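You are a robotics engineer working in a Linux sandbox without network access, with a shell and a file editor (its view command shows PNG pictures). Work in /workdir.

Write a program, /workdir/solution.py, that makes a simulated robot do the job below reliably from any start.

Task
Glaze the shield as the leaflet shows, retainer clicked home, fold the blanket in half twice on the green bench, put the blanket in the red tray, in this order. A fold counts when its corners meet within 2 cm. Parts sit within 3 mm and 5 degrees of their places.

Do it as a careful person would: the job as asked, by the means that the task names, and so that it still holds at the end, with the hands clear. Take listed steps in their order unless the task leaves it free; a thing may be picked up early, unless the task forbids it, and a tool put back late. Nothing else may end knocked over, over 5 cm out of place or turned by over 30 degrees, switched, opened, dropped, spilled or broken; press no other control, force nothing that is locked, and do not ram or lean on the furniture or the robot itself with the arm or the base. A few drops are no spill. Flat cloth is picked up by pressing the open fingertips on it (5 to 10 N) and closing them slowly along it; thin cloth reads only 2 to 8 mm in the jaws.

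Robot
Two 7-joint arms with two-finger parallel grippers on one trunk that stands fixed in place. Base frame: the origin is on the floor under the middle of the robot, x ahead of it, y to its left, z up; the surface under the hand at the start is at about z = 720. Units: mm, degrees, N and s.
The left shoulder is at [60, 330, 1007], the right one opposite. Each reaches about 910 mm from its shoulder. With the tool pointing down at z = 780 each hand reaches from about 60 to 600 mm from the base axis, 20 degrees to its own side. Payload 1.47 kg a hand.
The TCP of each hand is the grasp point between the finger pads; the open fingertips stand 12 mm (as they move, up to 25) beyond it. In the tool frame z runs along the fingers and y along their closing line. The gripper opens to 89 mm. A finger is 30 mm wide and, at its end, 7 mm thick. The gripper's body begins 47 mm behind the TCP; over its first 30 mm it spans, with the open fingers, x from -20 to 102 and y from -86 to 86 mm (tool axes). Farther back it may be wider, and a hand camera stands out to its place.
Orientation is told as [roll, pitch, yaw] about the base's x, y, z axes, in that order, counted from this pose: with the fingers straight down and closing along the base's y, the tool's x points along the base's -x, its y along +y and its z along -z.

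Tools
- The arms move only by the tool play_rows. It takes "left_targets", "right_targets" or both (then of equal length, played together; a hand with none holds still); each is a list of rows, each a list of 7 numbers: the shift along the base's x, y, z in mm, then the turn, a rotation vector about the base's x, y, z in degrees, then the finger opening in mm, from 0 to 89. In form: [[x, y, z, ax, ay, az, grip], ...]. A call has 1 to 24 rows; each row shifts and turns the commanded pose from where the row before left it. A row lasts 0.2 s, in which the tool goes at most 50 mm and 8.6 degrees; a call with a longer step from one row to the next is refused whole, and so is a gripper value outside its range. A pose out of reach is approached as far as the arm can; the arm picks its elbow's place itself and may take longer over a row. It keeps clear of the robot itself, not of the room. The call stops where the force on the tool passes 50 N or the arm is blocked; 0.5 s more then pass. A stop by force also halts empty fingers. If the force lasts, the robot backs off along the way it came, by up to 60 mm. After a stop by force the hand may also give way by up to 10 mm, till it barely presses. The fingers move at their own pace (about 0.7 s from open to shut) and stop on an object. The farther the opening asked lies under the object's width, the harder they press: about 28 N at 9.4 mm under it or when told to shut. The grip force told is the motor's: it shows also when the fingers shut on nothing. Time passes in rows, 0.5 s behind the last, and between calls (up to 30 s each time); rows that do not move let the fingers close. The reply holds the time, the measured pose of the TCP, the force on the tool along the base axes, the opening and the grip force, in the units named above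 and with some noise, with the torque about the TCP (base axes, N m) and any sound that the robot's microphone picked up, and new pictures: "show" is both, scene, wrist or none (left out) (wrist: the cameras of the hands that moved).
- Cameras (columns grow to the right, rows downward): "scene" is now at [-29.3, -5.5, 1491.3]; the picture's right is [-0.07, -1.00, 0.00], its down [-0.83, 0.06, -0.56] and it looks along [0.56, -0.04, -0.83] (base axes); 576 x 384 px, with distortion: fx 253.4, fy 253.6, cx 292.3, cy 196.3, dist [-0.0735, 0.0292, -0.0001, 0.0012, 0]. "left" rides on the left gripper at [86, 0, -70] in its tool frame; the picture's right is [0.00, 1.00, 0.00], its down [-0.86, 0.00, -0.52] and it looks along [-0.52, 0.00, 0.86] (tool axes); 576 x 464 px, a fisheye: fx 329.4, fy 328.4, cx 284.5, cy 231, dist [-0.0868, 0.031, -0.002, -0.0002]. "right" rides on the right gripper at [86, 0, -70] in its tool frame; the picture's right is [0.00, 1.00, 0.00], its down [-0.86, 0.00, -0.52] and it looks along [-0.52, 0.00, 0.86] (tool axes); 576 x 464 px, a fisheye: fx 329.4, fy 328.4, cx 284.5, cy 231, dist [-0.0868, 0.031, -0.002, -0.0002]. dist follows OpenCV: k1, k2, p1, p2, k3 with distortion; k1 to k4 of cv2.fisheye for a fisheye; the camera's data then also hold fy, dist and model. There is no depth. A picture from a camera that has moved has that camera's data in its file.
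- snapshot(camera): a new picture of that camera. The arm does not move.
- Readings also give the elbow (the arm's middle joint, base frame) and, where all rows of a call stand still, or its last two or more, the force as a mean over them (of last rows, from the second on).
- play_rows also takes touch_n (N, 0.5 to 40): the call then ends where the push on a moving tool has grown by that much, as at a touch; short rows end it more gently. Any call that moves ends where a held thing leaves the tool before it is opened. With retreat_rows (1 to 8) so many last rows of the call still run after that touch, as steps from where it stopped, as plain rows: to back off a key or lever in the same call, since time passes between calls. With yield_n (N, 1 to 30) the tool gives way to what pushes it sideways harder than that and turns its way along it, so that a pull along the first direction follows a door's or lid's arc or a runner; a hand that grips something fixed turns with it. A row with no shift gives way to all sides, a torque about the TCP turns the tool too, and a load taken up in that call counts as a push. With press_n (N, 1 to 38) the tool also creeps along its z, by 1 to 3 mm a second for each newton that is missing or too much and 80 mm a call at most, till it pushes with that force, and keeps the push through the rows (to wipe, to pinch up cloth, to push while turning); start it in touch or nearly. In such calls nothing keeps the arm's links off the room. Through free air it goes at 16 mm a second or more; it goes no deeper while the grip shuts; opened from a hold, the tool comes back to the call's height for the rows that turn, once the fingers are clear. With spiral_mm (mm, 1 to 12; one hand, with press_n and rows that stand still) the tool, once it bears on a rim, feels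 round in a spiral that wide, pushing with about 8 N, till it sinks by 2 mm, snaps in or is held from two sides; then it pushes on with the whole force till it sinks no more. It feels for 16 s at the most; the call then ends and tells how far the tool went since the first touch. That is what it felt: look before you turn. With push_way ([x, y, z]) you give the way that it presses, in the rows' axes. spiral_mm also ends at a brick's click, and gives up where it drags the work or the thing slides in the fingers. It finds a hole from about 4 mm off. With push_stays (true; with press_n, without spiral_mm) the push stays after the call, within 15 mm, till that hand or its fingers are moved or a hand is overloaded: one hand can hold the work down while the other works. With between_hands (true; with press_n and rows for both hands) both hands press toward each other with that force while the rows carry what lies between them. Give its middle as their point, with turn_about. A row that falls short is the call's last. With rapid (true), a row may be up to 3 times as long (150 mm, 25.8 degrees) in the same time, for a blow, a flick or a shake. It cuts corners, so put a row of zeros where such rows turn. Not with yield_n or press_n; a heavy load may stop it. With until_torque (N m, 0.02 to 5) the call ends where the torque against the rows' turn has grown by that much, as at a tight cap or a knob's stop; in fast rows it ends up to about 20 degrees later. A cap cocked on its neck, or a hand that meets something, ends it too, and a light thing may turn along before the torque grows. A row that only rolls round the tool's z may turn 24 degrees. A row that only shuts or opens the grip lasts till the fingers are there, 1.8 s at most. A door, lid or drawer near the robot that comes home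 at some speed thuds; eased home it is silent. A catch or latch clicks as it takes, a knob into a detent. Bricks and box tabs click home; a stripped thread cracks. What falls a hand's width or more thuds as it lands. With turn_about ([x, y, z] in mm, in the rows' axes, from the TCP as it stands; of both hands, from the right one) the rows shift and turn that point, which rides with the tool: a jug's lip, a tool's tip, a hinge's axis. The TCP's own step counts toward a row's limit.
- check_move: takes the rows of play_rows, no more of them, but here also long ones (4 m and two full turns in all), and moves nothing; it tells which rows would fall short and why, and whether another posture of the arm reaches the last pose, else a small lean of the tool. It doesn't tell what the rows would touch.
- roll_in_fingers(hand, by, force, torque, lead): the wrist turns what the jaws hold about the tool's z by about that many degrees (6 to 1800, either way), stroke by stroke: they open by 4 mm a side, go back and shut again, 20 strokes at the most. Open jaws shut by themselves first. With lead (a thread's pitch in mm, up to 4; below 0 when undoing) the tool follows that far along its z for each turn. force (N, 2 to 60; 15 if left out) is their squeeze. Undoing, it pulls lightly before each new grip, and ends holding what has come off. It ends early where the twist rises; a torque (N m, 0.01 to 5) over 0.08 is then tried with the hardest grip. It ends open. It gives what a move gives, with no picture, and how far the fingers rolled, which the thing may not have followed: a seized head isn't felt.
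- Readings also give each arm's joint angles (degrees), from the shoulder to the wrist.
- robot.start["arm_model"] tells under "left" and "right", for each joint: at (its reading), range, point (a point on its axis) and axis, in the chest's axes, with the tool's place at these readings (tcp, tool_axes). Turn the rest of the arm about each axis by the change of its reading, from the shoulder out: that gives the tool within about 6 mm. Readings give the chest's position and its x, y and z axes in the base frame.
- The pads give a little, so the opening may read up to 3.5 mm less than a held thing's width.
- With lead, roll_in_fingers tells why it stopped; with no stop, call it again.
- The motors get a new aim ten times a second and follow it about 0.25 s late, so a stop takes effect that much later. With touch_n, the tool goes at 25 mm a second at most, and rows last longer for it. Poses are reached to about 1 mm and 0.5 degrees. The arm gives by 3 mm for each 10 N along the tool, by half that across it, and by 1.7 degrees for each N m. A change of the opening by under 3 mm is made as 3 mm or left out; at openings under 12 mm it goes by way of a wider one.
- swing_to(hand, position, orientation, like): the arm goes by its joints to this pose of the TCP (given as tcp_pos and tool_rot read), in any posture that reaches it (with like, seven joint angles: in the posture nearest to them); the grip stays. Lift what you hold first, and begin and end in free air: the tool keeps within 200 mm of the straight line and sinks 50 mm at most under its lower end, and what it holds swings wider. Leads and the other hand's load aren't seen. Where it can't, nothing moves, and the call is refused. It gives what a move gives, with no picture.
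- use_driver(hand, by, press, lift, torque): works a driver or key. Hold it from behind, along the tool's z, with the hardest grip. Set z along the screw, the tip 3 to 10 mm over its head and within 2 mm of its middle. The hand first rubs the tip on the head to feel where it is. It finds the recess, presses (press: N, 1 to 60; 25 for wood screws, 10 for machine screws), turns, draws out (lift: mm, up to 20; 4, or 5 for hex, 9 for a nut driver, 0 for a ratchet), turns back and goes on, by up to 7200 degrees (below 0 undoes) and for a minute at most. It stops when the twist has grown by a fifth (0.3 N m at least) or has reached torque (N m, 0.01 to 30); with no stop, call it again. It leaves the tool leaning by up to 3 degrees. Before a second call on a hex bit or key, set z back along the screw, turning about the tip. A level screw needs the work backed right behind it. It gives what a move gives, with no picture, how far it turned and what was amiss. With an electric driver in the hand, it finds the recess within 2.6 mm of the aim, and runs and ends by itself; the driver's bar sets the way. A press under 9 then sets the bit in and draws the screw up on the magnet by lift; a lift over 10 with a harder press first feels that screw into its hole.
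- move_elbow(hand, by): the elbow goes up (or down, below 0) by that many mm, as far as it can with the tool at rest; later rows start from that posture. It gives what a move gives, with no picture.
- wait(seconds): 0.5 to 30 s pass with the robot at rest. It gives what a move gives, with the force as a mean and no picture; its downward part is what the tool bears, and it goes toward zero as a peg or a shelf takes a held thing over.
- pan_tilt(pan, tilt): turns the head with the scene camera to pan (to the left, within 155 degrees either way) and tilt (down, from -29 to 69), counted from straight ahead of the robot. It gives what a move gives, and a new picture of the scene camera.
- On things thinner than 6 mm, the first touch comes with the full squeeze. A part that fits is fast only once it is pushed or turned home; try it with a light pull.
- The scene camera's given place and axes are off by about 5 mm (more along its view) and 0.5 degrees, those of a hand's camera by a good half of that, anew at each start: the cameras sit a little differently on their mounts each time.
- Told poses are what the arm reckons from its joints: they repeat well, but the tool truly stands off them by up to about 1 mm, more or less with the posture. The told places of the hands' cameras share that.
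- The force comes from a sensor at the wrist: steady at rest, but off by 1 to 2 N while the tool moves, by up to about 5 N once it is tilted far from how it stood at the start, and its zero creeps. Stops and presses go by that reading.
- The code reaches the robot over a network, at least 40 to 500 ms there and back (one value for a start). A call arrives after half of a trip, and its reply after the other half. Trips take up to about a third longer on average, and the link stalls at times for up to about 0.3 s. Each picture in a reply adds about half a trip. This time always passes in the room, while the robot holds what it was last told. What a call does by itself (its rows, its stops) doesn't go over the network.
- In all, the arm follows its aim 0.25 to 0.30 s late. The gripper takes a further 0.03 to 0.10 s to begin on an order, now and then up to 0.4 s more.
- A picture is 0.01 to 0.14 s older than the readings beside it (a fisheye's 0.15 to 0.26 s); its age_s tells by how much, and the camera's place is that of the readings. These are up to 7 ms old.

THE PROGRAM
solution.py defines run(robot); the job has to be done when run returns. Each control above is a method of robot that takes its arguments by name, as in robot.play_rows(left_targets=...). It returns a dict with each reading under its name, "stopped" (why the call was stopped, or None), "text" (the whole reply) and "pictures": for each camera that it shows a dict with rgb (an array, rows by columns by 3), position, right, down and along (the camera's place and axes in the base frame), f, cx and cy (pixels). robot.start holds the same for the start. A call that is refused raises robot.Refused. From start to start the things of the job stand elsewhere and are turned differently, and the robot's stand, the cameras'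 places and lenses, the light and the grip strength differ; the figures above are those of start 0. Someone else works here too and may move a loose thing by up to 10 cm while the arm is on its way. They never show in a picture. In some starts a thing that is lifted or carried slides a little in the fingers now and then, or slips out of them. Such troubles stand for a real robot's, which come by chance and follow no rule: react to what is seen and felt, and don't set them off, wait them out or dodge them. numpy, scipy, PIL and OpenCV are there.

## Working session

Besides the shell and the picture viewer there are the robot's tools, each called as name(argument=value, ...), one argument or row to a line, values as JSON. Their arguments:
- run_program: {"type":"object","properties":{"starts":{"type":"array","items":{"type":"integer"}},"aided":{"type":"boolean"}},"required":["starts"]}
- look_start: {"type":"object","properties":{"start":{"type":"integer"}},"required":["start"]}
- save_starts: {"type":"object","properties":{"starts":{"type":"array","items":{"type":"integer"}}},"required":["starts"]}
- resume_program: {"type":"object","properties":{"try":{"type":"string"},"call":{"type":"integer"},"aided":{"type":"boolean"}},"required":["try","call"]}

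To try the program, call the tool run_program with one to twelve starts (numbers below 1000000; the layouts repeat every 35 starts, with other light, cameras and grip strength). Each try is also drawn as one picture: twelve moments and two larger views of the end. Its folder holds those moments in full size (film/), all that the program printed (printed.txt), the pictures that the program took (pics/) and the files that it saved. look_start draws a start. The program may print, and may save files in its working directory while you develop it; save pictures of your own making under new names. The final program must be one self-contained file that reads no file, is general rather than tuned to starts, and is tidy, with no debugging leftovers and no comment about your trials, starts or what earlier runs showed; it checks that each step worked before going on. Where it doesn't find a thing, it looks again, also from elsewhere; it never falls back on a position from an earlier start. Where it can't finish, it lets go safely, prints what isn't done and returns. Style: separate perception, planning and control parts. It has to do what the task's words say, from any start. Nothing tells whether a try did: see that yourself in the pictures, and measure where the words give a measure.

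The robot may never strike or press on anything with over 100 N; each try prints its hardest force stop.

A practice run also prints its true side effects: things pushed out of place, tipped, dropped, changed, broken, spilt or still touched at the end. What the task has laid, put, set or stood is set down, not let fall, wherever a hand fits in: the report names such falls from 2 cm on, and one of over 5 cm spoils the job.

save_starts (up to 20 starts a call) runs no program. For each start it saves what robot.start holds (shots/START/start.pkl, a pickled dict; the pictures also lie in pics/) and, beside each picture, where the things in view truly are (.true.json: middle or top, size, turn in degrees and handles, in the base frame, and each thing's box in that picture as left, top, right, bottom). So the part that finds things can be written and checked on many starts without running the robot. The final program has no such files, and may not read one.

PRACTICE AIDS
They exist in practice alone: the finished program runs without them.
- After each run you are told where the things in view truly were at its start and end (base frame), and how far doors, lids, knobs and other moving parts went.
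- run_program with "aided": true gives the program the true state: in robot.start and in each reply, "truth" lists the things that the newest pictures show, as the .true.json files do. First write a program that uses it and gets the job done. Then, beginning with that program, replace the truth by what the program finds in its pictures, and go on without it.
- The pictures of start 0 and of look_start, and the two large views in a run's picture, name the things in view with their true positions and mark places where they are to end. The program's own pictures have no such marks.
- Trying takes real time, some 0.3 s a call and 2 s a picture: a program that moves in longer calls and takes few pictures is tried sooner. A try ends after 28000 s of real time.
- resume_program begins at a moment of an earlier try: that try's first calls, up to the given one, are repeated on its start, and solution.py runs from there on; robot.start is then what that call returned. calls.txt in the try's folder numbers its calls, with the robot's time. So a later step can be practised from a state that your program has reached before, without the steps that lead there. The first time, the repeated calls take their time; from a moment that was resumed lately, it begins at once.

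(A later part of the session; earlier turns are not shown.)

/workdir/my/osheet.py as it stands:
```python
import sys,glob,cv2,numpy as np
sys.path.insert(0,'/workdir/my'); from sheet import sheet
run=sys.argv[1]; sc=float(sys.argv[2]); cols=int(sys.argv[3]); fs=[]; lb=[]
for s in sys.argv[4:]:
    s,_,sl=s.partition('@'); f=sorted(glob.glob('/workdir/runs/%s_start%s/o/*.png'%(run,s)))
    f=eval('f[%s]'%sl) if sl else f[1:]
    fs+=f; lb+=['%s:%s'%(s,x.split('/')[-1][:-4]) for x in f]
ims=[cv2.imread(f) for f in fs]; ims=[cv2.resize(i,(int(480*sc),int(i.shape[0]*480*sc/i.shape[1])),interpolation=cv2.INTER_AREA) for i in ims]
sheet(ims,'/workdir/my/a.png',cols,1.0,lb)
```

```bash
cd /workdir && cat src/i_glaze.py src/g_glplan.py
```

```text
class Glazier:
    """Fills the shield's pocket with the left hand. Heights in the pocket are counted from its rim."""

    HAND = "left"
    ORDER = ("cover", "filter", "cover", "retainer")
    CARRY_Z = BENCH_Z + 78
    ATTEMPTS = 20

    def __init__(self, hands):
        self.hands, self.bench, self.pocket, self.stand = hands, None, None, None
        self.rim_z = RIM_Z

    def glaze(self):
        self.find_pocket()
        self.calibrate_camera()
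        self.calibrate_fingers()
        floor = -POCKET_DEPTH
        for kind in self.ORDER:
            floor = self.fit_part(kind, floor)

    def fit_part(self, kind, floor):
        """Brings one part to its seat, from wherever it lies or falls; returns the new height of the stack."""
        home, hint, in_the_way, misses = None, None, False, 0
        for _ in range(self.ATTEMPTS):
            part = self.find_part(kind, hint, in_the_way)
            if home is None:
                self.stand = part if on_stand(part, self.pocket) else self.stand
                home = self.stand if is_thin(part) and self.stand is not None else part
            held = self.pick(part, misses, home, floor)
            misses = misses + 1 if held is None else 0
            inserted = held is not None and self.deliver(kind, held, floor, home)
            hint, in_the_way = self.hands.tips(self.HAND), False
            note("ATTEMPT", kind, misses, held is not None, inserted, hint)
            if inserted and kind == "retainer" and self.clicked():
                return floor + PART_SIZE[kind][2]
            if beyond_shell(self.pocket, hint) < 30:
                if not inserted:
                    self.check_pocket()
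                rise = self.feel_stack() - floor
                note("RISE", kind, rise)
                if kind == "retainer":
                    seated = abs(rise - PART_SIZE[kind][2]) < 2.3 and self.press_home()
                else:
                    seated = (0.6 if inserted else PART_SIZE[kind][2] - 1) < rise < PART_SIZE[kind][2] + 1.1
                self.rise()
                if seated:
                    return floor + rise
                in_the_way = rise > 1.0
        raise Trouble(f"the {kind} would not go into the shield")

    def holding(self):
        return 43 < self.hands.width(self.HAND) < 54 and self.hands.grip[self.HAND] < 43

    def clicked(self):
        return any(word in sound for sound in self.hands.sounds for word in ("snap", "click"))

    def pocket_yaw(self):
        yaw = workable_yaw(self.HAND, self.pocket.centre, self.pocket.yaw, 90)
        self.pocket = self.pocket.facing(yaw)
        return yaw

    def look_at(self, target, height, yaw=180.0, aside=0.0):
        pose = looking_at(self.HAND, at(target, BENCH_Z), height, yaw, aside)
        if self.holding():
            self.hands.go(self.HAND, pose, rest=3, show="wrist")
            return self.hands.view(self.HAND)
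        return self.hands.look_from(self.HAND, pose, grip=max(self.hands.grip[self.HAND], 60))

    def measure_pocket(self, guess):
        yaw = workable_yaw(self.HAND, guess.centre, guess.yaw, 90)
        view = self.look_at(guess.centre, 110, yaw, 80 * self.holding())
        box, _, share = fit_box([view], "pocket", self.bench, guess, [12, 12, 3 * (self.pocket is None), 0, 0, 5])
        note("pocket", box.centre, box.yaw, share)
        return Box.level(at(box.centre, self.rim_z), box.yaw, box.size).facing(yaw), share

    def find_pocket(self):
        places = [(520, 330), (620, 150), (620, 480), (500, -50)]
        for place in places if self.pocket is None else [self.pocket.centre] + places:
            view = self.look_at(place, 380 if self.pocket is None else 200, aside=80 * self.holding())
            self.bench = bench_colour(view) if self.bench is None else self.bench
            if self.bench is None:
                continue
            for _, box in candidates([view], "pocket", self.bench, Grid(view.origin, 400, 2.0), [self.rim_z],
                                     least=0.25)[:2]:
                if within_reach(self.HAND, Pose(box.centre, 0)):
                    box, share = self.measure_pocket(box)
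                    if share > (0.7 if self.pocket is None else 0.45):
                        self.pocket = box
                        return
        raise Trouble("the shield's pocket was not found")

    def check_pocket(self):
        """Makes sure that the pocket, which a part may partly hide, is still in its place."""
        box, share = self.measure_pocket(self.pocket)
        if share > 0.7:
            self.pocket = box
        elif share < 0.25:
            self.find_pocket()

    def calibrate_camera(self):
        """Looks at the pocket from several sides to learn how the camera sits on its mount."""
        for _ in range(3):
            yaw = self.pocket_yaw()
            views = [self.look_at(self.pocket.centre, *where)
                     for where in ((130, yaw, 60), (110, yaw + 90), (100, yaw + 180), (80, yaw))]
            pocket, mount, share = fit_box(views, "pocket", self.bench, self.pocket, [10, 10, 0, 0, 0, 5],
                                           [3, 3, 3, 0.4, 0.4, 0.4])
            note("calibrated", pocket.centre, pocket.yaw, mount, share)
            if share > 0.85:
                self.hands.remount(self.HAND, mount)
                self.pocket = pocket
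                return
            self.find_pocket()
        raise Trouble("the pocket could not be measured")

    def calibrate_fingers(self):
        """Feels the empty pocket's ledge, so that the camera and the fingertips count heights alike."""
        for _ in range(3):
            error = self.feel_stack() + POCKET_DEPTH
            self.rise()
            note("fingers", error)
            if abs(error) < 4.5:
                self.rim_z += error
                self.pocket = self.pocket._replace(centre=at(self.pocket.centre, self.rim_z))
                self.hands.remount(self.HAND, np.r_[self.hands.mounts[self.HAND][1] @ (0, 0, -error), 0, 0, 0])
                return
            self.find_pocket()
        raise Trouble("the pocket's ledge could not be felt")

    def feel_stack(self):
        """Sets the fingertips on the margins of what lies in the pocket and returns its height."""
        hands, hand = self.hands, self.HAND
        rim = Pose(self.pocket.centre, self.pocket_yaw()).shifted(dz=tip_reach(40))
        above = hands.pose(hand).p[2] - rim.p[2]
        hands.go(hand, rim.shifted(dz=np.clip(above, 4, 22) if above < 15 else 22), step=25)
        hands.lift_elbow(hand)
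        hands.set_grip({hand: 40}, rest=0)
        hands.go(hand, rim.shifted(dz=-POCKET_DEPTH - 6), step=3, touch_n=3, rest=2)
        pose = hands.pose(hand)
        note("felt", pose.p - rim.p, hands.width(hand), hands.force(hand))
        return pose.p[2] - tip_reach(hands.width(hand)) - self.rim_z

    def find_part(self, kind, hint, on_pocket):
        """Looks where the part was last, then all round the shield, and measures it from close by."""
        middle = self.pocket.centre[:2]
        places = [(middle + shift, height) for shift, height in
                  (((-110, -110), 290), ((-110, 60), 240), ((-60, -300), 290), ((60, -100), 330), ((-120, -30), 170))]
        if hint is not None:
            places = [(hint, 190), (hint, 130)] + places
        for place, height in places:
            view = self.look_at(place, height)
            found = candidates([view], kind, self.bench, Grid(place, 1.1 * height + 40, 2.0),
                               BENCH_Z + np.array([4, 14, 26]), least=0.4 if hint is None else 0.25)
            found = [(score, box) for score, box in found[:8] if self.may_lie(box, on_pocket, 10)]
            if hint is not None:
                found.sort(key=lambda pair: np.linalg.norm((pair[1].centre - hint)[:2]) - 200 * pair[0])
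            note("candidates", kind, [(round(float(s), 2), b.centre.round().tolist()) for s, b in found[:4]])
            for _, box in found[:3]:
                part = self.measure_part(kind, box)
                if part is not None and self.may_lie(part, on_pocket, 0):
                    return part
        raise Trouble(f"no {kind} was found")

    def may_lie(self, box, on_pocket, doubt):
        """Whether a part can lie there, given whether the fingers felt one in the pocket's way."""
        off = np.linalg.norm(self.pocket.local(box.centre)[:2])
        reachable = np.linalg.norm(box.centre[:2] - shoulder(self.HAND)[:2]) > 200
        return off < 85 + doubt if on_pocket else off > 15 - doubt and reachable

    def measure_part(self, kind, box):
        yaw = workable_yaw(self.HAND, box.centre, box.yaw, 180)
        views = [self.look_at(box.centre, box.centre[2] - BENCH_Z + 105, yaw, aside) for aside in (-35, 35)]
        part, share = locate_part(views, kind, self.bench, box)
        note("measured", kind, None if part is None else (part.centre, round(part.yaw, 1), round(part.tilt, 1)), share)
        return part if share > 0.6 else None

    def pick(self, part, misses, home, floor):
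        """Grips the part by its long edges and lifts it a little; returns how it lies in the hand, or None."""
        hands, hand = self.hands, self.HAND
        grasps = plan_grasps(hand, part, self.pocket)
        choice = misses % (len(grasps) + 1)
        if choice == len(grasps):
            self.drag(part, drag_shift(part, self.pocket, home))
            return None
        pose = above_stack(grasps[choice], self.pocket, floor)
        back = -pose.axes[:, 2]
        hands.lift_elbow(hand)
        hands.go(hand, pose.shifted(*(55 * back)), pose.shifted(*(16 * back)), grip=60, step=25, rest=1)
        touched = hands.go(hand, pose, step=2.5, touch_n=3, rest=1)
        short = (hands.pose(hand).p - pose.p) @ back
        if short < 12:
            hands.set_grip({hand: 38}, rate=6, **({"press_n": 8} if touched else {}))
        note("grip", choice, len(grasps), part.local(pose.p), pose.lean, bool(touched), short, hands.width(hand), hands.force(hand))
        if self.holding():
            held = in_tool(hands.pose(hand), part)
            hands.go(hand, hands.pose(hand).shifted(dz=20), step=20)
            if self.holding():
                return held._replace(centre=held.centre * (1, 0, 1))
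        self.let_go()
        return None

    def drag(self, part, shift):
        """Slides a part along under the shut fingertips."""
        hands, hand = self.hands, self.HAND
        pose = reaching(hand, part.centre, workable_yaw(hand, part.centre, part.yaw, 180))
        hands.go(hand, pose.shifted(dz=50), pose.shifted(dz=14), grip=14, step=25, rest=1)
        hands.go(hand, pose.shifted(dz=-12), step=3, touch_n=3)
        hands.go(hand, hands.pose(hand).shifted(*shift), step=8, press_n=4)
        note("dragged", shift, hands.force(hand))
        self.rise()

    def rise(self):
        for least in (25, 0):
            pose = self.hands.pose(self.HAND)
            if least or pose.p[2] < self.CARRY_Z - 3:
                self.hands.go(self.HAND, pose.with_z(max(pose.p[2] + least, self.CARRY_Z)), step=25)

    def let_go(self):
        self.hands.set_grip({self.HAND: 58}, rate=10)
        self.rise()

    def convey(self, held, centre, yaw, **options):
        """Takes the held part, level and clear of the shell's rim, to above a place; it turns only there."""
        hands, hand = self.hands, self.HAND
        now = hands.pose(hand)
        start, z = in_room(now, held), self.CARRY_Z - tip_reach(GRIP_WIDTH) + held.size[2] / 2
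        lengthwise = start.axes[:2, 0] * np.clip((centre - start.centre)[:2] @ start.axes[:2, 0], -45, 45)
        way = [now.shifted(dz=max(z - start.centre[2], 0))]
        way += [tool_for(held, at(place, z), turn([0, 0, angle]), angle)
                for place, angle in ((start.centre[:2] + lengthwise, now.yaw), (centre, now.yaw), (centre, yaw))]
        hands.go(hand, *way, step=35, **options)

    def deliver(self, kind, held, floor, home):
        """Takes a held part into the pocket, and tells whether it went in; one held askew goes back home."""
        hands, hand = self.hands, self.HAND
        for _ in range(3):
            if self.holding() and held_squarely(held):
                held = self.carry(kind, held)
            if self.holding() and held_squarely(held):
                if self.insert(kind, held, floor):
                    hands.set_grip({hand: 58}, rate=10)
                    pose = hands.pose(hand)
                    self.pocket = self.pocket._replace(centre=at(in_room(pose, held).centre, self.rim_z))
                    if kind == "retainer":
                        self.rise()
                    else:
                        hands.go(hand, pose.with_z(self.rim_z + tip_reach(40) + 4))
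                    return True
                self.rise()
        if self.holding():
            self.put_back(held, home)
        return False

    def carry(self, kind, held):
        """Brings the part over the pocket and measures both."""
        for _ in range(3):
            yaw = self.pocket_yaw()
            if self.holding():
                self.convey(held, self.pocket.point([36, 0, 0]), yaw, rest=3, show="wrist")
            if not self.holding():
                break
            view, pose = self.hands.view(self.HAND), self.hands.pose(self.HAND)
            part, share = locate_held(view, kind, self.bench, in_room(pose, held))
            held = in_tool(pose, part) if share > 0.5 else held
            pocket, _, seen = fit_box([view], "pocket", self.bench, self.pocket, [6, 6, 0, 0, 0, 2],
                                      usable=lambda marks: marks[:, 0] < -NOTCH)
            note("carry", held.centre, Rotation.from_matrix(TOOL_DOWN @ held.axes).as_rotvec(degrees=True), share,
                 "over", overhang(held), "pocket", pocket.centre - self.pocket.centre, pocket.yaw, seen)
            if seen > 0.7:
                self.pocket = pocket
            if seen > 0.7 or not held_squarely(held):
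                break
            self.find_pocket()
        return held

    def insert(self, kind, held, floor):
        """Lowers the held part into the pocket; tells whether it came down between the walls."""
        hands, hand = self.hands, self.HAND
        path = insertion_path(self.pocket, held, floor, hands.pose(hand).yaw)
        hands.go(hand, path[0].shifted(dz=10), path[0], step=20, rest=1)
        if not self.holding():
            return False
        stopped = hands.go(hand, *path[1:], step=1.4, twist=1.1, touch_n=6)
        bottom = self.pocket.local(in_room(hands.pose(hand), held).point([0, 0, -held.size[2] / 2]))
        note("inserted", stopped and stopped[:60], "gap", bottom[2] - floor, bottom, hands.force(hand))
        if not self.holding() or bottom[2] > min(floor + max(overhang(held), 1.0) + 2.5, -1.0):
            return False
        if kind == "retainer":
            self.press_home()
        return True

    def press_home(self):
        self.hands.sounds.clear()
        self.hands.rest(self.HAND, 14, press_n=35)
        note("press", self.hands.force(self.HAND), self.hands.sounds)
        return self.clicked()

    def put_back(self, held, home):
        """Sets the held part down level where it came from, to be gripped anew."""
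        hands, hand = self.hands, self.HAND
        now = hands.pose(hand)
        yaw = workable_yaw(hand, home.centre, home.yaw, now.yaw)
        pose = tool_for(held, home.centre, turn([0, 0, yaw]), yaw)
        if np.linalg.norm((pose.p - now.p)[:2]) > 50:
            self.convey(held, home.centre, yaw)
        if self.holding():
            hands.go(hand, pose.shifted(dz=22), pose.shifted(dz=10), step=25)
        if self.holding():
            hands.go(hand, pose.shifted(dz=-15), step=2.5, touch_n=3)
        self.let_go()


PLAY = 0.5
GRIP_WIDTH = 50.0
FINGER_HALF = 15.0
STAND_Z = BENCH_Z + 13.0


def beyond_shell(pocket, points):
    """How far outside the rim of the shield's hollow shell these points lie, seen from above."""
    along, back, _ = np.moveaxis(pocket.local(points) * (1, np.sign(pocket.axes[0, 1]), 1), -1, 0)
    along, back = np.abs(along) - 47, np.abs(back - 42) - 69
    return np.hypot(np.maximum(along, 0), np.maximum(back, 0)) + np.minimum(np.maximum(along, back), 0) - 55


def shield_height(pocket, points):
    """How high the shell and the pocket's walls stand under these points."""
    gap, local = beyond_shell(pocket, points), np.abs(pocket.local(points)[..., :2])
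    on_wall = np.abs((local - pocket.size[:2] / 2).max(-1) + 1.5) < 2.0
    shell = np.where(gap < 3, BENCH_Z + 6 + 37 * ramp(gap, -32, 0), 0.0)
    return np.where(on_wall & (local[..., 0] > NOTCH), pocket.centre[2], shell)


def is_thin(part):
    return part.size[2] < 8


def on_stand(part, pocket):
    """Whether a lens lies level on its rib, with room under both its long edges."""
    return (is_thin(part) and part.tilt < 4 and abs(part.centre[2] - STAND_Z) < 3.5
            and beyond_shell(pocket, part.centre) > 30)


def grasp_pose(hand, part, shift, sink, dip):
    """The fingers astride the part's long edges, `shift` from its middle and `sink` below its underside.

    With `dip` they lean about their closing line, so that a corner of each gets right down to the ground."""
    pitch = np.clip(np.degrees(np.arcsin(part.axes[2, 0])), -25, 25)
    uphill_back = part.yaw + 180 * (pitch > 0)
    middle = middle_yaw(hand, part.centre)
    yaw = workable_yaw(hand, part.centre, part.yaw, middle + wrap(uphill_back - middle) * (abs(pitch) > 8))
    lean = towards(part.yaw) * pitch * (abs(pitch) > 2) + towards(yaw) * dip
    pose = Pose(part.point([shift, 0, 0]) + at(towards(yaw), 0) * FINGER_HALF * (dip > 0), yaw, lean)
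    sink += max((part.point([shift, side, -part.size[2] / 2]) - pose.p) @ pose.axes[:, 2] for side in (-25, 25))
    return pose.shifted(*(pose.axes[:, 2] * (sink - tip_reach(GRIP_WIDTH))))


def plan_grasps(hand, part, pocket):
    """Grips at which the fingers clear the shield, the best first."""
    thin, seated = is_thin(part), on_stand(part, pocket)
    rolled = thin and part.tilt >= 4 and beyond_shell(pocket, part.centre) > 0
    dip = 15.0 * (thin and part.tilt < 4 and not seated)
    x, y = np.meshgrid(np.arange(-16, 16.1, 2), np.r_[-39:-24:1.0, 25:40:1.0])

    def clash(shift):
        pose = grasp_pose(hand, part, shift, 0.0 if thin else -8.0, dip)
        soles = pose.p + np.dstack([x, y, np.full(x.shape, tip_reach(GRIP_WIDTH))]) @ pose.axes.T
        return (shield_height(pocket, soles) - soles[..., 2]).max()

    def merit(shift):
        return -max(clash(shift), -3) - 0.03 * abs(shift) + 3 * (rolled and abs(shift) > 54)

    shifts = []
    for shift in sorted(range(-56, 57, 4), key=merit, reverse=True):
        if clash(shift) < 1.5 and all(abs(shift - other) > 20 for other in shifts):
            shifts.append(shift)
    sink = -5.0 if not thin else 2.0 if seated else 6.0
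    return [grasp_pose(hand, part, shift, sink, dip) for shift in shifts[:3]]


def above_stack(pose, pocket, floor):
    """The same grip, raised as far as it takes to leave alone what is seated in the pocket."""
    tips = pocket.local(pose.p + np.array([[x, 0, tip_reach(GRIP_WIDTH)] for x in (-15, 15)]) @ pose.axes.T)
    in_notches = np.linalg.norm(tips.mean(0)[:2]) < 20
    return pose.shifted(dz=max(floor + 0.7 - tips[:, 2].min(), 0) * in_notches)


def drag_shift(part, pocket, home):
    """The way to slide a part that cannot be gripped where it lies."""
    if beyond_shell(pocket, part.centre) < 0:
        return 25 * unit((pocket.centre - part.centre)[:2])
    if is_thin(part) and 8 < np.linalg.norm((home.centre - part.centre)[:2]) < 70:
        return (home.centre - part.centre)[:2]
    ways = [towards(angle) for angle in range(0, 360, 15)]
    return 45 * max(ways, key=lambda way: beyond_shell(pocket, part.centre + at(10 * way, 0)))


def in_tool(pose, part):
    """The part in the tool's axes, its long axis pointing away from the camera."""
    part = part.facing(pose.yaw)
    return Box((part.centre - pose.p) @ pose.axes, pose.axes.T @ part.axes, part.size)


def in_room(pose, held):
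    return Box(pose.p + pose.axes @ held.centre, pose.axes @ held.axes, held.size)


def tool_for(held, centre, axes, near_yaw):
    """The tool's pose that puts the held part there."""
    tool_axes = axes @ held.axes.T
    return Pose.of(centre - tool_axes @ held.centre, tool_axes, near_yaw)


def overhang(held):
    """How far the fingertips stand out under the held part."""
    return max(tip_reach(GRIP_WIDTH) - held.point([0, side, -held.size[2] / 2])[2] for side in (-25, 25))


def held_squarely(held):
    """Whether the fingers would pass through the pocket's notches and bring the part down to its seat."""
    slant = np.degrees(np.arccos(min(abs(held.axes[2, 2]), 1)))
    return abs(held.centre[0]) < 3.0 and slant < 5 and overhang(held) < 4.3


def insertion_path(pocket, held, floor, yaw):
    """One corner dips into the pocket and slides into the pocket's corner; then the part is levelled and sunk."""
    corner = held.size / 2 * (-1, 1, -1)

    def tool(inset, height, pitch, roll):
        axes = pocket.axes @ turn([-roll, -pitch, 0])
        place = pocket.point([corner[0] - PLAY + inset, corner[1] + PLAY - inset, height])
        return tool_for(held, place - axes @ corner, axes, yaw)

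    return [tool(2.0, 5, 2.5, 5), tool(2.0, -3, 2.5, 5), tool(-0.6, -3, 2.5, 5), tool(-0.8, -3, 0, 5),
            tool(-1.0, -3, 0, 0), tool(-0.6, floor - 3, 0, 0)]
```

```bash
cd /workdir && cat src/e_parts.py src/h_hands.py src/f_reach.py src/k_main.py
```

```text
PART_SIZE = {"cover": (108, 50, 2), "filter": (108, 50, 3), "retainer": (108, 50, 13), "pocket": (115, 57, 0)}
RIM_Z = BENCH_Z + 24.0
POCKET_DEPTH = 11.0
NOTCH = 20.0

# Each pattern is a list of rectangular bands: inner and outer distance from the part's edge, and weight.
PATTERNS = {"cover": [(-25, -1, 1.0), (2, 9, -1.0)],
            "filter": [(-25, -1, 1.0), (2, 9, -1.0)],
            "retainer": [(-7, 0, 1.0), (-25, -12, -0.5), (5, 12, -0.5)],
            "pocket": [(-3.5, 0, 1.0), (2, 10, -1.0)]}


def ramp(value, low, high):
    return np.clip((value - low) / (high - low), 0, 1)


def bench_colour(view):
    green = colour_classes(view.rgb)["bench"]
    return np.median(view.rgb[green], 0) if green.mean() > 0.03 else None


def likeness(rgb, kind, bench):
    """How much each pixel looks like this kind of part, from 0 to 1."""
    r, g, b = np.moveaxis((cv2.GaussianBlur(rgb, (0, 0), 0.7) + 2) / (bench + 2), -1, 0)
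    if kind == "cover":
        like = ramp(b, 0.68, 0.88) * ramp(b / g, 1.0, 1.1) * ramp(r / b, 1.5, 1.25)
    elif kind == "filter":
        like = ramp(g / r, 1.12, 1.35) * ramp(g, 0.12, 0.2) * ramp(g / b, 0.85, 1.0)
    elif kind == "retainer":
        like = ramp(g / b, 1.15, 1.5) * ramp(g * g / (b * r), 0.9, 1.08) * ramp(r / g, 1.0, 1.2) * ramp(r, 0.3, 0.5)
    else:
        like = ramp(g, 0.45, 1.0)
    return like.astype(np.float32)


def match(views, kind, bench, grid, z, yaws):
    """How well the kind's pattern fits at each cell of the grid, and at which yaw."""
    seen = np.mean([view.top(grid, z, likeness(view.rgb, kind, bench)) for view in views], 0).astype(np.float32)
    half = np.array(PART_SIZE[kind][:2]) / 2
    cells = Grid((0, 0), np.hypot(*(half + 12)), grid.step, heading(grid.axes[0])).xy
    scores = []
    for yaw in yaws:
        beyond = (np.abs(cells @ np.array([towards(yaw), towards(yaw + 90)]).T) - half).max(-1)
        kernel = 0
        for inner, outer, weight in PATTERNS[kind]:
            band = ramp(np.minimum(beyond - inner, outer - beyond), -grid.step / 2, grid.step / 2)
            kernel = kernel + weight * band / band.sum()
        scores.append(cv2.filter2D(seen, -1, kernel.astype(np.float32), borderType=cv2.BORDER_REPLICATE))
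    return np.max(scores, 0), np.asarray(yaws)[np.argmax(scores, 0)]


def candidates(views, kind, bench, grid, heights, yaws=range(0, 180, 5), least=0.35):
    """Level boxes where the kind's pattern fits, the best first."""
    found = []
    for z in heights:
        score, yaw = match(views, kind, bench, grid, z, yaws)
        peaks = (score == ndimage.maximum_filter(score, int(40 / grid.step))) & (score > least)
        found += [(score[cell], Box.level(at(grid.place(cell), z), yaw[cell], PART_SIZE[kind]))
                  for cell in zip(*np.nonzero(peaks))]
    kept = []
    for score, box in sorted(found, key=lambda pair: -pair[0]):
        if all(np.linalg.norm((box.centre - other.centre)[:2]) > 35 for _, other in kept):
            kept.append((score, box))
    return kept


def edge_marks(box, kind, eye):
    """Points on the edges that bound the box as seen from `eye`, in its own axes, with their outward ways."""
    half, eye = box.size / 2, box.local(eye)
    points, ways = [], []
    for axis, sign in itertools.product((0, 1), (-1, 1)):
        for along in np.linspace(4 - half[1 - axis], half[1 - axis] - 4, (14, 26)[axis]):
            if kind != "pocket" or axis == 0 or abs(along) > NOTCH + 3:
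                point = np.array([along, along, -half[2] if sign * eye[axis] > half[axis] else half[2]])
                point[axis] = sign * half[axis]
                points.append(point)
                ways.append(sign * np.eye(3)[axis])
    return np.array(points), np.array(ways)


def find_edges(view, like, box, kind, scope):
    """Where the picture shows each mark's edge, looking `scope` mm to both sides of it."""
    marks, ways = edge_marks(box, kind, view.origin)
    pixels = view.project(box.point(marks))
    tangents = view.project(box.point(marks + np.cross([0, 0, 1], ways))) - pixels
    normals = tangents[:, ::-1] * [1, -1] / np.linalg.norm(tangents, axis=1, keepdims=True)
    scale = np.sum((view.project(box.point(marks + ways)) - pixels) * normals, 1, keepdims=True)
    normals, steps = normals * np.sign(scale), np.arange(-30, 30.1, 0.25)
    lines = (pixels[:, None] + normals[:, None] * steps[:, None]).astype(np.float32)

    def slope(image, blur):
        profile = np.mean([cv2.remap(image, *np.moveaxis(lines + (k * tangents[:, None]).astype(np.float32), -1, 0),
                                     cv2.INTER_LINEAR, borderMode=cv2.BORDER_REPLICATE) for k in (-1.2, 0, 1.2)], 0)
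        return ndimage.gaussian_filter1d(profile, 4 * blur, axis=1, order=1) * 10 * blur

    drop = -slope(like, 1.2)
    if kind == "filter" and scope < 5:
        clarity = np.linalg.norm(slope(np.log(view.rgb + 8), 0.7), axis=-1)
        strength = clarity * (0.5 + 0.5 * ramp(drop, 0.02, 0.1))
    else:
        clarity = drop
        strength = np.linalg.norm(slope(view.rgb, 0.6), axis=-1) * ramp(drop, 0.02, 0.1) if scope <= 1 else drop
    nearness = np.maximum(1 - (steps / np.maximum(scope * np.abs(scale), 1.5)) ** 2, 0)
    best = np.argmax(strength * nearness ** 0.15, 1)
    height, width = like.shape
    good = (clarity[np.arange(len(best)), best] > 0.12) & np.all((pixels > 4) & (pixels < (width - 4, height - 4)), 1)
    return marks, normals, pixels + normals * steps[best, None], good


def fit_box(views, kind, bench, box, slack, mount_slack=None, usable=None, scopes=(7, 4, 2, 1)):
    """Fits a box, and the camera's mount if asked, to the edges in the views.

    `slack` tells how far each of the six changes is expected to go. Returns the box, the change of the
    mount and the share of the marks that lie on an edge."""
    slack = np.r_[slack, np.zeros(6) if mount_slack is None else mount_slack, 0.4]
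    free, change = slack > 0, np.zeros(13)
    likes = [likeness(view.rgb, kind, bench) for view in views]

    def misses(values, edges):
        change[free] = values
        moved, mount, bloom = box.changed(change[:6]), change[6:12], change[12]
        return [np.sum((view.remounted(mount).project(moved.point(marks)) - seen) * normals, 1) + bloom
                for view, (marks, normals, seen, _) in zip(views, edges)]

    for scope in scopes:
        edges = [find_edges(view.remounted(change[6:12]), like, box.changed(change[:6]), kind, scope)
                 for view, like in zip(views, likes)]
        marks, good = (np.concatenate([edge[k] for edge in edges]) for k in (0, 3))
        wanted = np.ones(len(marks), bool) if usable is None else usable(marks)
        noise = 0.35 * scope

        def cost(values):
            off = np.concatenate(misses(values, edges))[good & wanted] / noise
            return np.r_[np.sign(off) * np.sqrt(np.log1p(off ** 2)), 2 * values / slack[free]]

        change[free] = optimize.least_squares(cost, change[free].copy(), max_nfev=25).x
    on_edge = good & (np.abs(np.concatenate(misses(change[free].copy(), edges))) < 1.0)
    return box.changed(change[:6]), change[6:12], float(on_edge[wanted].mean())


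def locate_part(views, kind, bench, guess):
    """The part's pose near a guess, however it is tilted, and the share of its edges that were seen."""
    heights = guess.centre[2] + np.arange(-12, 25, 6)
    starts = candidates(views, kind, bench, Grid(guess.centre, 110, 1.5), heights[heights > BENCH_Z], least=0.2)
    starts.sort(key=lambda pair: np.linalg.norm((pair[1].centre - guess.centre)[:2]) - 100 * pair[0])
    best, most = None, 0.0
    for (_, start), (roll, pitch) in itertools.product(starts[:2], itertools.product((0, -20, 20), (0, -15, 15))):
        box, _, share = fit_box(views, kind, bench, start.changed([0, 0, 0, roll, pitch, 0]), [15, 15, 15, 20, 15, 15],
                                scopes=(10, 6, 4, 3, 2, 1))
        if share > most + 0.03 and box.centre[2] > BENCH_Z - 3 and box.tilt < 60:
            best, most = box, share
        if most > 0.88:
            break
    return best, most


def locate_held(view, kind, bench, guess):
    """The part between the fingers, which may have slid or tipped in them."""
    best, most = guess, 0.0
    for shift, pitch in itertools.product((0, -10, 10), (0, -12, 12)):
        box, _, share = fit_box([view], kind, bench, guess.changed([shift, 0, 0, 0, pitch, 0]), [6, 0.5, 3, 2, 4, 0.4],
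                                usable=lambda marks: (marks[:, 0] < -20) | (marks[:, 0] > 53))
        if share > most + 0.08:
            best, most = box, share
        if most > 0.8:
            break
    return best, most


# ----------------------------------------------------------------- control

class Hands:
    """Moves the arms by absolute poses and keeps the newest readings."""

    def __init__(self, robot):
        self.robot, self.reply = robot, robot.start
        self.grip = {hand: float(np.clip(self.width(hand), 0, 89)) for hand in HANDS}
        self.mounts, self.sounds = {}, []

    def width(self, hand):
        return float(self.reply[hand + "_grip_width"])

    def force(self, hand):
        return np.array(self.reply[hand + "_force"], float)

    def pose(self, hand):
        p = np.array(self.reply[hand + "_tcp_pos"], float)
        axes = Rotation.from_euler("xyz", self.reply[hand + "_tool_rot"], degrees=True).as_matrix() @ TOOL_DOWN
        return Pose.of(p, axes, middle_yaw(hand, p) + SIDE[hand] * self.reply[hand + "_joint angles"][6])

    def play(self, rows, **options):
        self.reply = self.robot.play_rows(**{hand + "_targets": [[float(v) for v in row] for row in rows[hand]]
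                                             for hand in rows}, **options)
        for hand in rows:
            self.grip[hand] = float(rows[hand][-1][6])
        if self.reply.get("heard"):
            self.sounds.append(str(self.reply["heard"]))
        return self.reply["stopped"]

    def follow(self, ways, step=45.0, twist=8.4, grips=None, rest=0, show=None, **options):
        """Takes the hands together through their lists of poses; returns why it stopped, if it did."""
        grips = {**self.grip, **(grips or {})}
        now = {hand: self.pose(hand) for hand in ways}
        rows = {hand: [] for hand in ways}
        for goals in zip(*ways.values()):
            goals = dict(zip(ways, goals))
            count = int(np.ceil(max(max(np.linalg.norm(goals[h].p - now[h].p) / step,
                                        np.hypot(goals[h].yaw - now[h].yaw,
                                                 np.linalg.norm(goals[h].lean - now[h].lean)) / twist,
                                        0.5) for h in ways)))
            while True:
                leg = {h: self._rows(now[h], goals[h], count, grips[h]) for h in ways}
                if max(np.linalg.norm(row[3:6]) for h in ways for row in leg[h]) <= twist + 0.1:
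                    break
                count += 1
            for hand in ways:
                rows[hand] += leg[hand]
            now = goals
        for hand in ways:
            rows[hand] += [[0] * 6 + [grips[hand]]] * rest
        for first in range(0, len(rows[hand]), 24):
            if show and first + 24 >= len(rows[hand]):
                options["show"] = show
            stopped = self.play({h: rows[h][first:first + 24] for h in ways}, **options)
            if stopped:
                return stopped
        return None

    @staticmethod
    def _rows(start, goal, count, grip):
        poses = [start.blend(goal, k / count) for k in range(count + 1)]
        return [[*(b.p - a.p), *Rotation.from_matrix(b.axes @ a.axes.T).as_rotvec(degrees=True), grip]
                for a, b in zip(poses, poses[1:])]

    def go(self, hand, *poses, grip=None, **options):
        return self.follow({hand: poses}, grips=None if grip is None else {hand: grip}, **options)

    def hurry(self, hand, *poses, **options):
        """A quicker move for an empty hand in free air."""
        return self.go(hand, *poses, step=75.0, twist=20.0, rapid=True, **options)

    def swing(self, hand, pose):
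        """Goes to a pose with the elbow up and the last joint on the side that the pose's yaw asks for."""
        like = [-SIDE[hand] * bearing(hand, pose.p), 10, 0, 110, 0, 60,
                SIDE[hand] * (pose.yaw - middle_yaw(hand, pose.p))]
        angles = Rotation.from_matrix(pose.axes @ TOOL_DOWN).as_euler("xyz", degrees=True)
        self.reply = self.robot.swing_to(hand=hand, position=[float(v) for v in pose.p],
                                         orientation=[float(v) for v in angles], like=[float(v) for v in like])

    def lift_elbow(self, hand):
        """The tool's small errors depend on the posture, so fine work is always done with the elbow at its highest."""
        self.reply = self.robot.move_elbow(hand=hand, by=300)

    def travel(self, hand, pose, grip=None, look=False):
        """A long move of an empty hand, which also brings an elbow that has wandered back up."""
        if abs(self.reply[hand + "_joint angles"][2]) > 35:
            try:
                self.swing(hand, pose)
            except self.robot.Refused:
                pass
        return self.look_from(hand, pose, grip=grip) if look else self.hurry(hand, pose, grip=grip)

    def tips(self, hand):
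        pose = self.pose(hand)
        return pose.p + tip_reach(self.width(hand)) * pose.axes[:, 2]

    def set_grip(self, grips, rate=100.0, rest=1, **options):
        count = int(np.ceil(max(abs(grips[h] - self.grip[h]) for h in grips) / rate)) or 1
        return self.play({h: [[0] * 6 + [g] for g in [*np.linspace(self.grip[h], grips[h], count + 1)[1:]]
                              + [grips[h]] * rest] for h in grips}, **options)

    def shut_along(self, hand, poses):
        """Shuts the fingers by way of these openings, the hand at the pose given for each."""
        steps = list(poses.items())
        rows = [self._rows(a, b, 1, width)[0] for (_, a), (width, b) in zip(steps, steps[1:])]
        return self.play({hand: rows + [[0] * 7] * 3})

    def rest(self, hand, rows=2, **options):
        return self.play({hand: [[0] * 6 + [self.grip[hand]]] * rows}, **options)

    def view(self, hand):
        """The picture of the hand's camera, placed by the tool's pose and the camera's mount."""
        if hand not in self.reply.get("pictures", {}):
            self.rest(hand, show="wrist")
        view, pose = View(self.reply["pictures"][hand]), self.pose(hand)
        offset, axes = self.mounts.setdefault(hand, ((view.origin - pose.p) @ pose.axes, view.axes @ pose.axes))
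        view.origin, view.axes = pose.p + pose.axes @ offset, axes @ pose.axes.T
        return view

    def remount(self, hand, change):
        offset, axes = self.mounts[hand]
        self.mounts[hand] = offset + change[:3] @ axes, turn(change[3:]) @ axes

    def look_from(self, hand, *poses, grip=None):
        """Takes an empty hand there and looks."""
        self.hurry(hand, *poses, grip=grip, rest=3, show="wrist")
        return self.view(hand)


# ---------------------------------------------------------------- planning

def shoulder(hand):
    return np.array([60.0, 330.0 * SIDE[hand], 1007.0])


def bearing(hand, p):
    return heading(np.asarray(p[:2]) - shoulder(hand)[:2])


def within_reach(hand, pose):
    """Whether the wrist stays near enough to the shoulder to leave the elbow some bend."""
    way = pose.axes[:, 2]
    out = pose.p - 247 * way - shoulder(hand)
    return np.hypot(out @ way, np.linalg.norm(np.cross(out, way)) - 76) < 636


def tip_reach(opening):
    """How far the fingertips stand beyond the TCP."""
    return float(np.interp(opening, [0, 15, 30, 50, 70, 89], [24.3, 24.8, 24.7, 22.6, 18.6, 12.0]))


def reaching(hand, tips, yaw, lean=(0.0, 0.0), way=None, opening=0.0):
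    """The pose with the fingertips at this place, leaning along `way` as much more as the arm's reach asks."""
    way = towards(bearing(hand, tips)) if way is None else way
    for extra in range(0, 62, 2):
        pose = Pose(tips, yaw, np.array(lean) + extra * way)
        pose = pose.shifted(*(-tip_reach(opening) * pose.axes[:, 2]))
        if within_reach(hand, pose):
            break
    return pose


def middle_yaw(hand, p):
    """The yaw at which the last joint stands in the middle of its range."""
    return bearing(hand, p) + 180 * SIDE[hand]


def workable_yaw(hand, p, yaw, near, period=180.0, room=155.0):
    """Of the yaws that grip alike, the nearest one that the last joint can reach."""
    middle = middle_yaw(hand, p)
    options = middle + wrap(yaw - middle, period) + period * np.arange(-2, 3)
    return float(min(options, key=lambda v: abs(v - near) + 100 * max(0, abs(v - middle) - room)))


def looking_at(hand, target, height, yaw, aside=0.0, slant=0.4):
    """The pose, `height` above a point, from which the hand's camera sees it well clear of the fingers."""
    place = target[:2] + towards(yaw) * (86 - slant * (height + 70)) + towards(yaw + 90) * aside
    return reaching(hand, at(place, target[2] + height - tip_reach(0)), yaw)


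def raise_hands(hands):
    """Brings both hands high above their own sides, the elbows up."""
    for hand, pose in (("right", Pose([380, -400, 1100], -90)), ("left", Pose([440, 420, 1080], 180))):
        try:
            hands.swing(hand, pose)
        except hands.robot.Refused:
            hands.hurry(hand, pose)


def let_go_safely(hands):
    """Sets down whatever a hand still holds and lifts both hands clear."""
    for hand in HANDS:
        if hands.width(hand) > hands.grip[hand] + 0.9:
            hands.go(hand, hands.pose(hand).with_z(BENCH_Z + 26), step=10, touch_n=4)
            hands.set_grip({hand: min(max(hands.width(hand) + 10, PINCH_OPENING), 89)}, rate=10)
        pose = hands.pose(hand)
        hands.go(hand, pose.with_z(max(pose.p[2], BENCH_Z + 220)), step=25)


def run(robot):
    hands = Hands(robot)
    steps = [("glazing the shield", Glazier(hands).glaze),
             ("folding the blanket and laying it in the tray", Folder(hands).fold_and_stow)]
    for index, (_, step) in enumerate(steps):
        try:
            raise_hands(hands)
            step()
        except (Trouble, robot.Refused) as trouble:
            print(f"Not done: {'; '.join(name for name, _ in steps[index:])} ({trouble})")
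            break
    else:
        print("The shield is glazed and the folded blanket lies in the tray.")
    let_go_safely(hands)
```

```bash
cd /workdir && python3 my/osheet.py 038 0.5 6 72 73 82 && for k in 72 73 82; do echo == $k; sed -n '/GLAZED/,$p' runs/038_start$k/log.txt | cut -c1-170 | grep -v "^together" ; done
```

```text
== 72
GLAZED [('cover ', [605.0, 410.0, 734.0], -89.0, 0), ('cover ', [603.0, 410.0, 739.0], -89.0, 0), ('filter', [605.0, 411.0, 736.0], -89.0, 0), ('lens r', [604.0, 410.0, 7
layout Layout(front=np.float64(335.48435393475603), left=np.float64(301.95212435097505), tray=Patch(centre=array([ 611.3, -306.8]), axis=array([0., 1.]), size=array([267.
## survey call 157 t 369.50 w 651 [[651, 52, 721], [747, -47, 721], [519, -110, 721], [543, 121, 722]] [137, 236, 232, 128, 208, 264] [297.1 246.2] 0.73
pinch [('left', [540.0, 90.0, 743.0], [0.0, 0.0], 2.3)]
pinch [('right', [509.0, -92.0, 743.0], [0.0, 0.0], 3.1)]
stretched 424.37
## survey call 176 t 424.20 w 926 [[661, 35, 723], [767, -133, 721], [595, 201, 721], [717, 270, 741]] [198, 375, 140, 241, 178, 406] [441.6 231.2] 0.53
end 0.00
pinch [('right', [584.0, 179.0, 744.0], [1.0, 4.0], 2.3)]
stretched 244.25
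## survey call 187 t 458.80 w 1106 [[407, 214, 722], [415, -82, 726], [704, -37, 735], [702, 191, 722]] [296, 292, 228, 295, 388, 396] [350.8 341.4] 0.96
end 346.57
pinch [('left', [439.0, -103.0, 743.0], [0.0, 0.0], 2.3)]
stretched 350.82
## survey call 202 t 499.60 w 1355 [[376, 193, 721], [704, 267, 761], [708, -102, 721], [450, -77, 721]] [336, 369, 259, 279, 444, 427] [376.6 367.2] 0.88
end 334.01
pinch [('right', [404.0, 177.0, 743.0], [0.0, 0.0], 0.0)]
pinch [('right', [404.0, 184.0, 743.0], [0.0, 0.0], 2.0)]
stretched 334.73
## survey call 221 t 550.50 w 1643 [[698, -89, 740], [729, 225, 768], [384, 165, 723], [408, -147, 740]] [315, 350, 312, 295, 403, 491] [397.4 395. ] 0.83
end 361.96
pinch [('left', [428.0, 177.0, 743.0], [0.0, 0.0], 2.7)]
stretched 439.46
## survey call 248 t 610.10 w 1963 [[703, -139, 736], [565, 81, 721], [694, 265, 748], [514, 86, 733]] [259, 224, 253, 293, 404, 51] [511.2 246.2] 0.52
end 0.00
pinch [('left', [697.0, 232.0, 743.0], [0.0, 0.0], 3.5)]
stretched 347.67
FINISHED 2222
== 73
GLAZED [('cover ', [555.0, 411.0, 734.0], -89.0, 0), ('cover ', [554.0, 410.0, 739.0], -89.0, 0), ('filter', [555.0, 411.0, 736.0], -89.0, 0), ('lens r', [555.0, 411.0, 7
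layout Layout(front=np.float64(285.2055782739505), left=np.float64(299.0648748956951), tray=Patch(centre=array([ 556.8, -309.6]), axis=array([1., 0.]), size=array([264., 
## survey call 91 t 218.60 w 389 [[601, 52, 721], [700, -44, 724], [485, -77, 721], [461, 114, 721]] [137, 217, 192, 153, 173, 286] [280.6 245.9] 0.76
pinch [('left', [477.0, 87.0, 743.0], [0.0, 0.0], 2.3)]
pinch [('right', [603.0, -29.0, 743.0], [0.0, 0.0], 2.9)]
stretched 432.11
## survey call 109 t 274.90 w 699 [[471, 68, 721], [685, -160, 721], [442, 45, 721], [654, 272, 742]] [312, 317, 310, 274, 37, 433] [361.  329.3] 0.59
end 0.00
pinch [('right', [472.0, 46.0, 743.0], [0.0, 0.0], 0.0)]
pinch [('right', [461.0, 45.0, 743.0], [0.0, 0.0], 2.0)]
stretched 294.80
## survey call 128 t 321.40 w 940 [[373, 116, 722], [353, -121, 742], [638, -68, 751], [715, 197, 721]] [237, 289, 275, 351, 322, 481] [390.3 349.4] 0.82
end 279.62
pinch [('left', [364.0, 127.0, 743.0], [0.0, 0.0], 2.3)]
stretched 407.82
## survey call 139 t 357.10 w 1152 [[648, 267, 754], [478, 136, 742], [695, -89, 726], [471, 89, 724]] [214, 312, 286, 251, 359, 47] [427.2 230.2] 0.55
end 0.00
pinch [('right', [502.0, 93.0, 743.0], [0.0, 0.0], 3.2)]
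stretched 292.56
## survey call 151 t 396.80 w 1426 [[671, 201, 723], [682, -71, 753], [383, -111, 721], [651, -77, 741]] [272, 301, 270, 278, 424, 31] [440.7 263. ] 0.49
end 0.00
pinch [('left', [413.0, -95.0, 743.0], [0.0, 0.0], 2.3)]
stretched 290.04
## survey call 162 t 433.80 w 1694 [[398, -35, 758], [626, -112, 733], [634, 202, 748], [665, -63, 746]] [240, 314, 266, 268, 334, 62] [420.3 260.7] 0.52
end 0.00
pinch [('right', [410.0, -59.0, 743.0], [0.0, 0.0], 2.9)]
stretched 440.01
## survey call 174 t 474.20 w 1913 [[659, -129, 763], [462, 13, 725], [685, 274, 727], [471, 72, 751]] [242, 343, 294, 275, 403, 59] [455.5 255.9] 0.63
end 0.00
pinch [('left', [494.0, 24.0, 743.0], [0.0, 0.0], 10.8)]
stretched 267.62
## survey call 186 t 509.10 w 2102 [[696, -91, 735], [405, 45, 739], [311, 227, 721], [685, 238, 748]] [321, 204, 374, 329, 499, 340] [385.  355.5] 0.84
end 278.37
FINISHED 2192
== 82
GLAZED [('cover ', [550.0, 310.0, 739.0], -89.0, 0), ('cover ', [551.0, 311.0, 734.0], -89.0, 0), ('filter', [552.0, 310.0, 736.0], -89.0, 0), ('lens r', [551.0, 310.0, 7
layout Layout(front=np.float64(277.9), left=np.float64(204.9), tray=Patch(centre=array([ 560.8, -401.6]), axis=array([-1.,  0.]), size=array([267., 267.]), fill=np.float6
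## survey call 94 t 202.80 w 367 [[599, -3, 721], [661, -141, 723], [472, -123, 734], [501, 52, 721]] [151, 189, 177, 112, 174, 250] [279.  247.4] 0.70
pinch [('left', [614.0, -27.0, 743.0], [0.0, 0.0], 3.6)]
pinch [('right', [549.0, -168.0, 743.0], [0.0, 0.0], 0.0)]
pinch [('right', [545.0, -172.0, 743.0], [0.0, 0.0], 2.1)]
stretched 439.03
## survey call 121 t 268.00 w 784 [[649, 203, 734], [464, 23, 721], [678, -255, 721], [485, 34, 723]] [258, 350, 347, 235, 458, 23] [470.9 249.6] 0.51
end 0.00
pinch [('right', [495.0, 27.0, 743.0], [0.0, 0.0], 3.2)]
stretched 243.59
## survey call 133 t 302.00 w 962 [[660, 69, 740], [639, -149, 737], [337, -159, 733], [651, -142, 757]] [219, 302, 314, 211, 395, 13] [474.3 249.8] 0.53
end 0.00
pinch [('left', [372.0, -145.0, 743.0], [0.0, 0.0], 2.9)]
stretched 309.87
## survey call 144 t 332.00 w 1172 [[355, -231, 736], [692, -176, 721], [637, 110, 748], [624, -200, 736]] [341, 291, 310, 270, 442, 72] [495.8 270. ] 0.54
end 0.00
pinch [('right', [371.0, -208.0, 743.0], [0.0, 0.0], 2.5)]
stretched 298.58
## survey call 158 t 370.60 w 1430 [[612, -171, 724], [466, -68, 721], [636, 104, 747], [481, -116, 721]] [178, 241, 269, 142, 276, 50] [328.3 272.4] 0.56
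end 0.00
pinch [('right', [457.0, -90.0, 743.0], [0.0, 0.0], 3.6)]
stretched 354.12
## survey call 170 t 409.70 w 1712 [[438, -250, 740], [590, -195, 738], [653, 155, 721], [628, -203, 723]] [161, 355, 358, 195, 458, 38] [467.4 229.3] 0.42
end 0.00
pinch [('left', [438.0, 2.0, 743.0], [0.0, 0.0], 6.5)]
stretched 285.37
## survey call 197 t 460.30 w 2021 [[432, -216, 740], [590, -159, 737], [637, 155, 726], [621, -147, 723]] [167, 317, 302, 201, 423, 33] [455.4 226.1] 0.45
end 0.00
pinch [('left', [474.0, 16.0, 743.0], [0.0, 0.0], 3.2)]
stretched 308.13
FINISHED 2347
```

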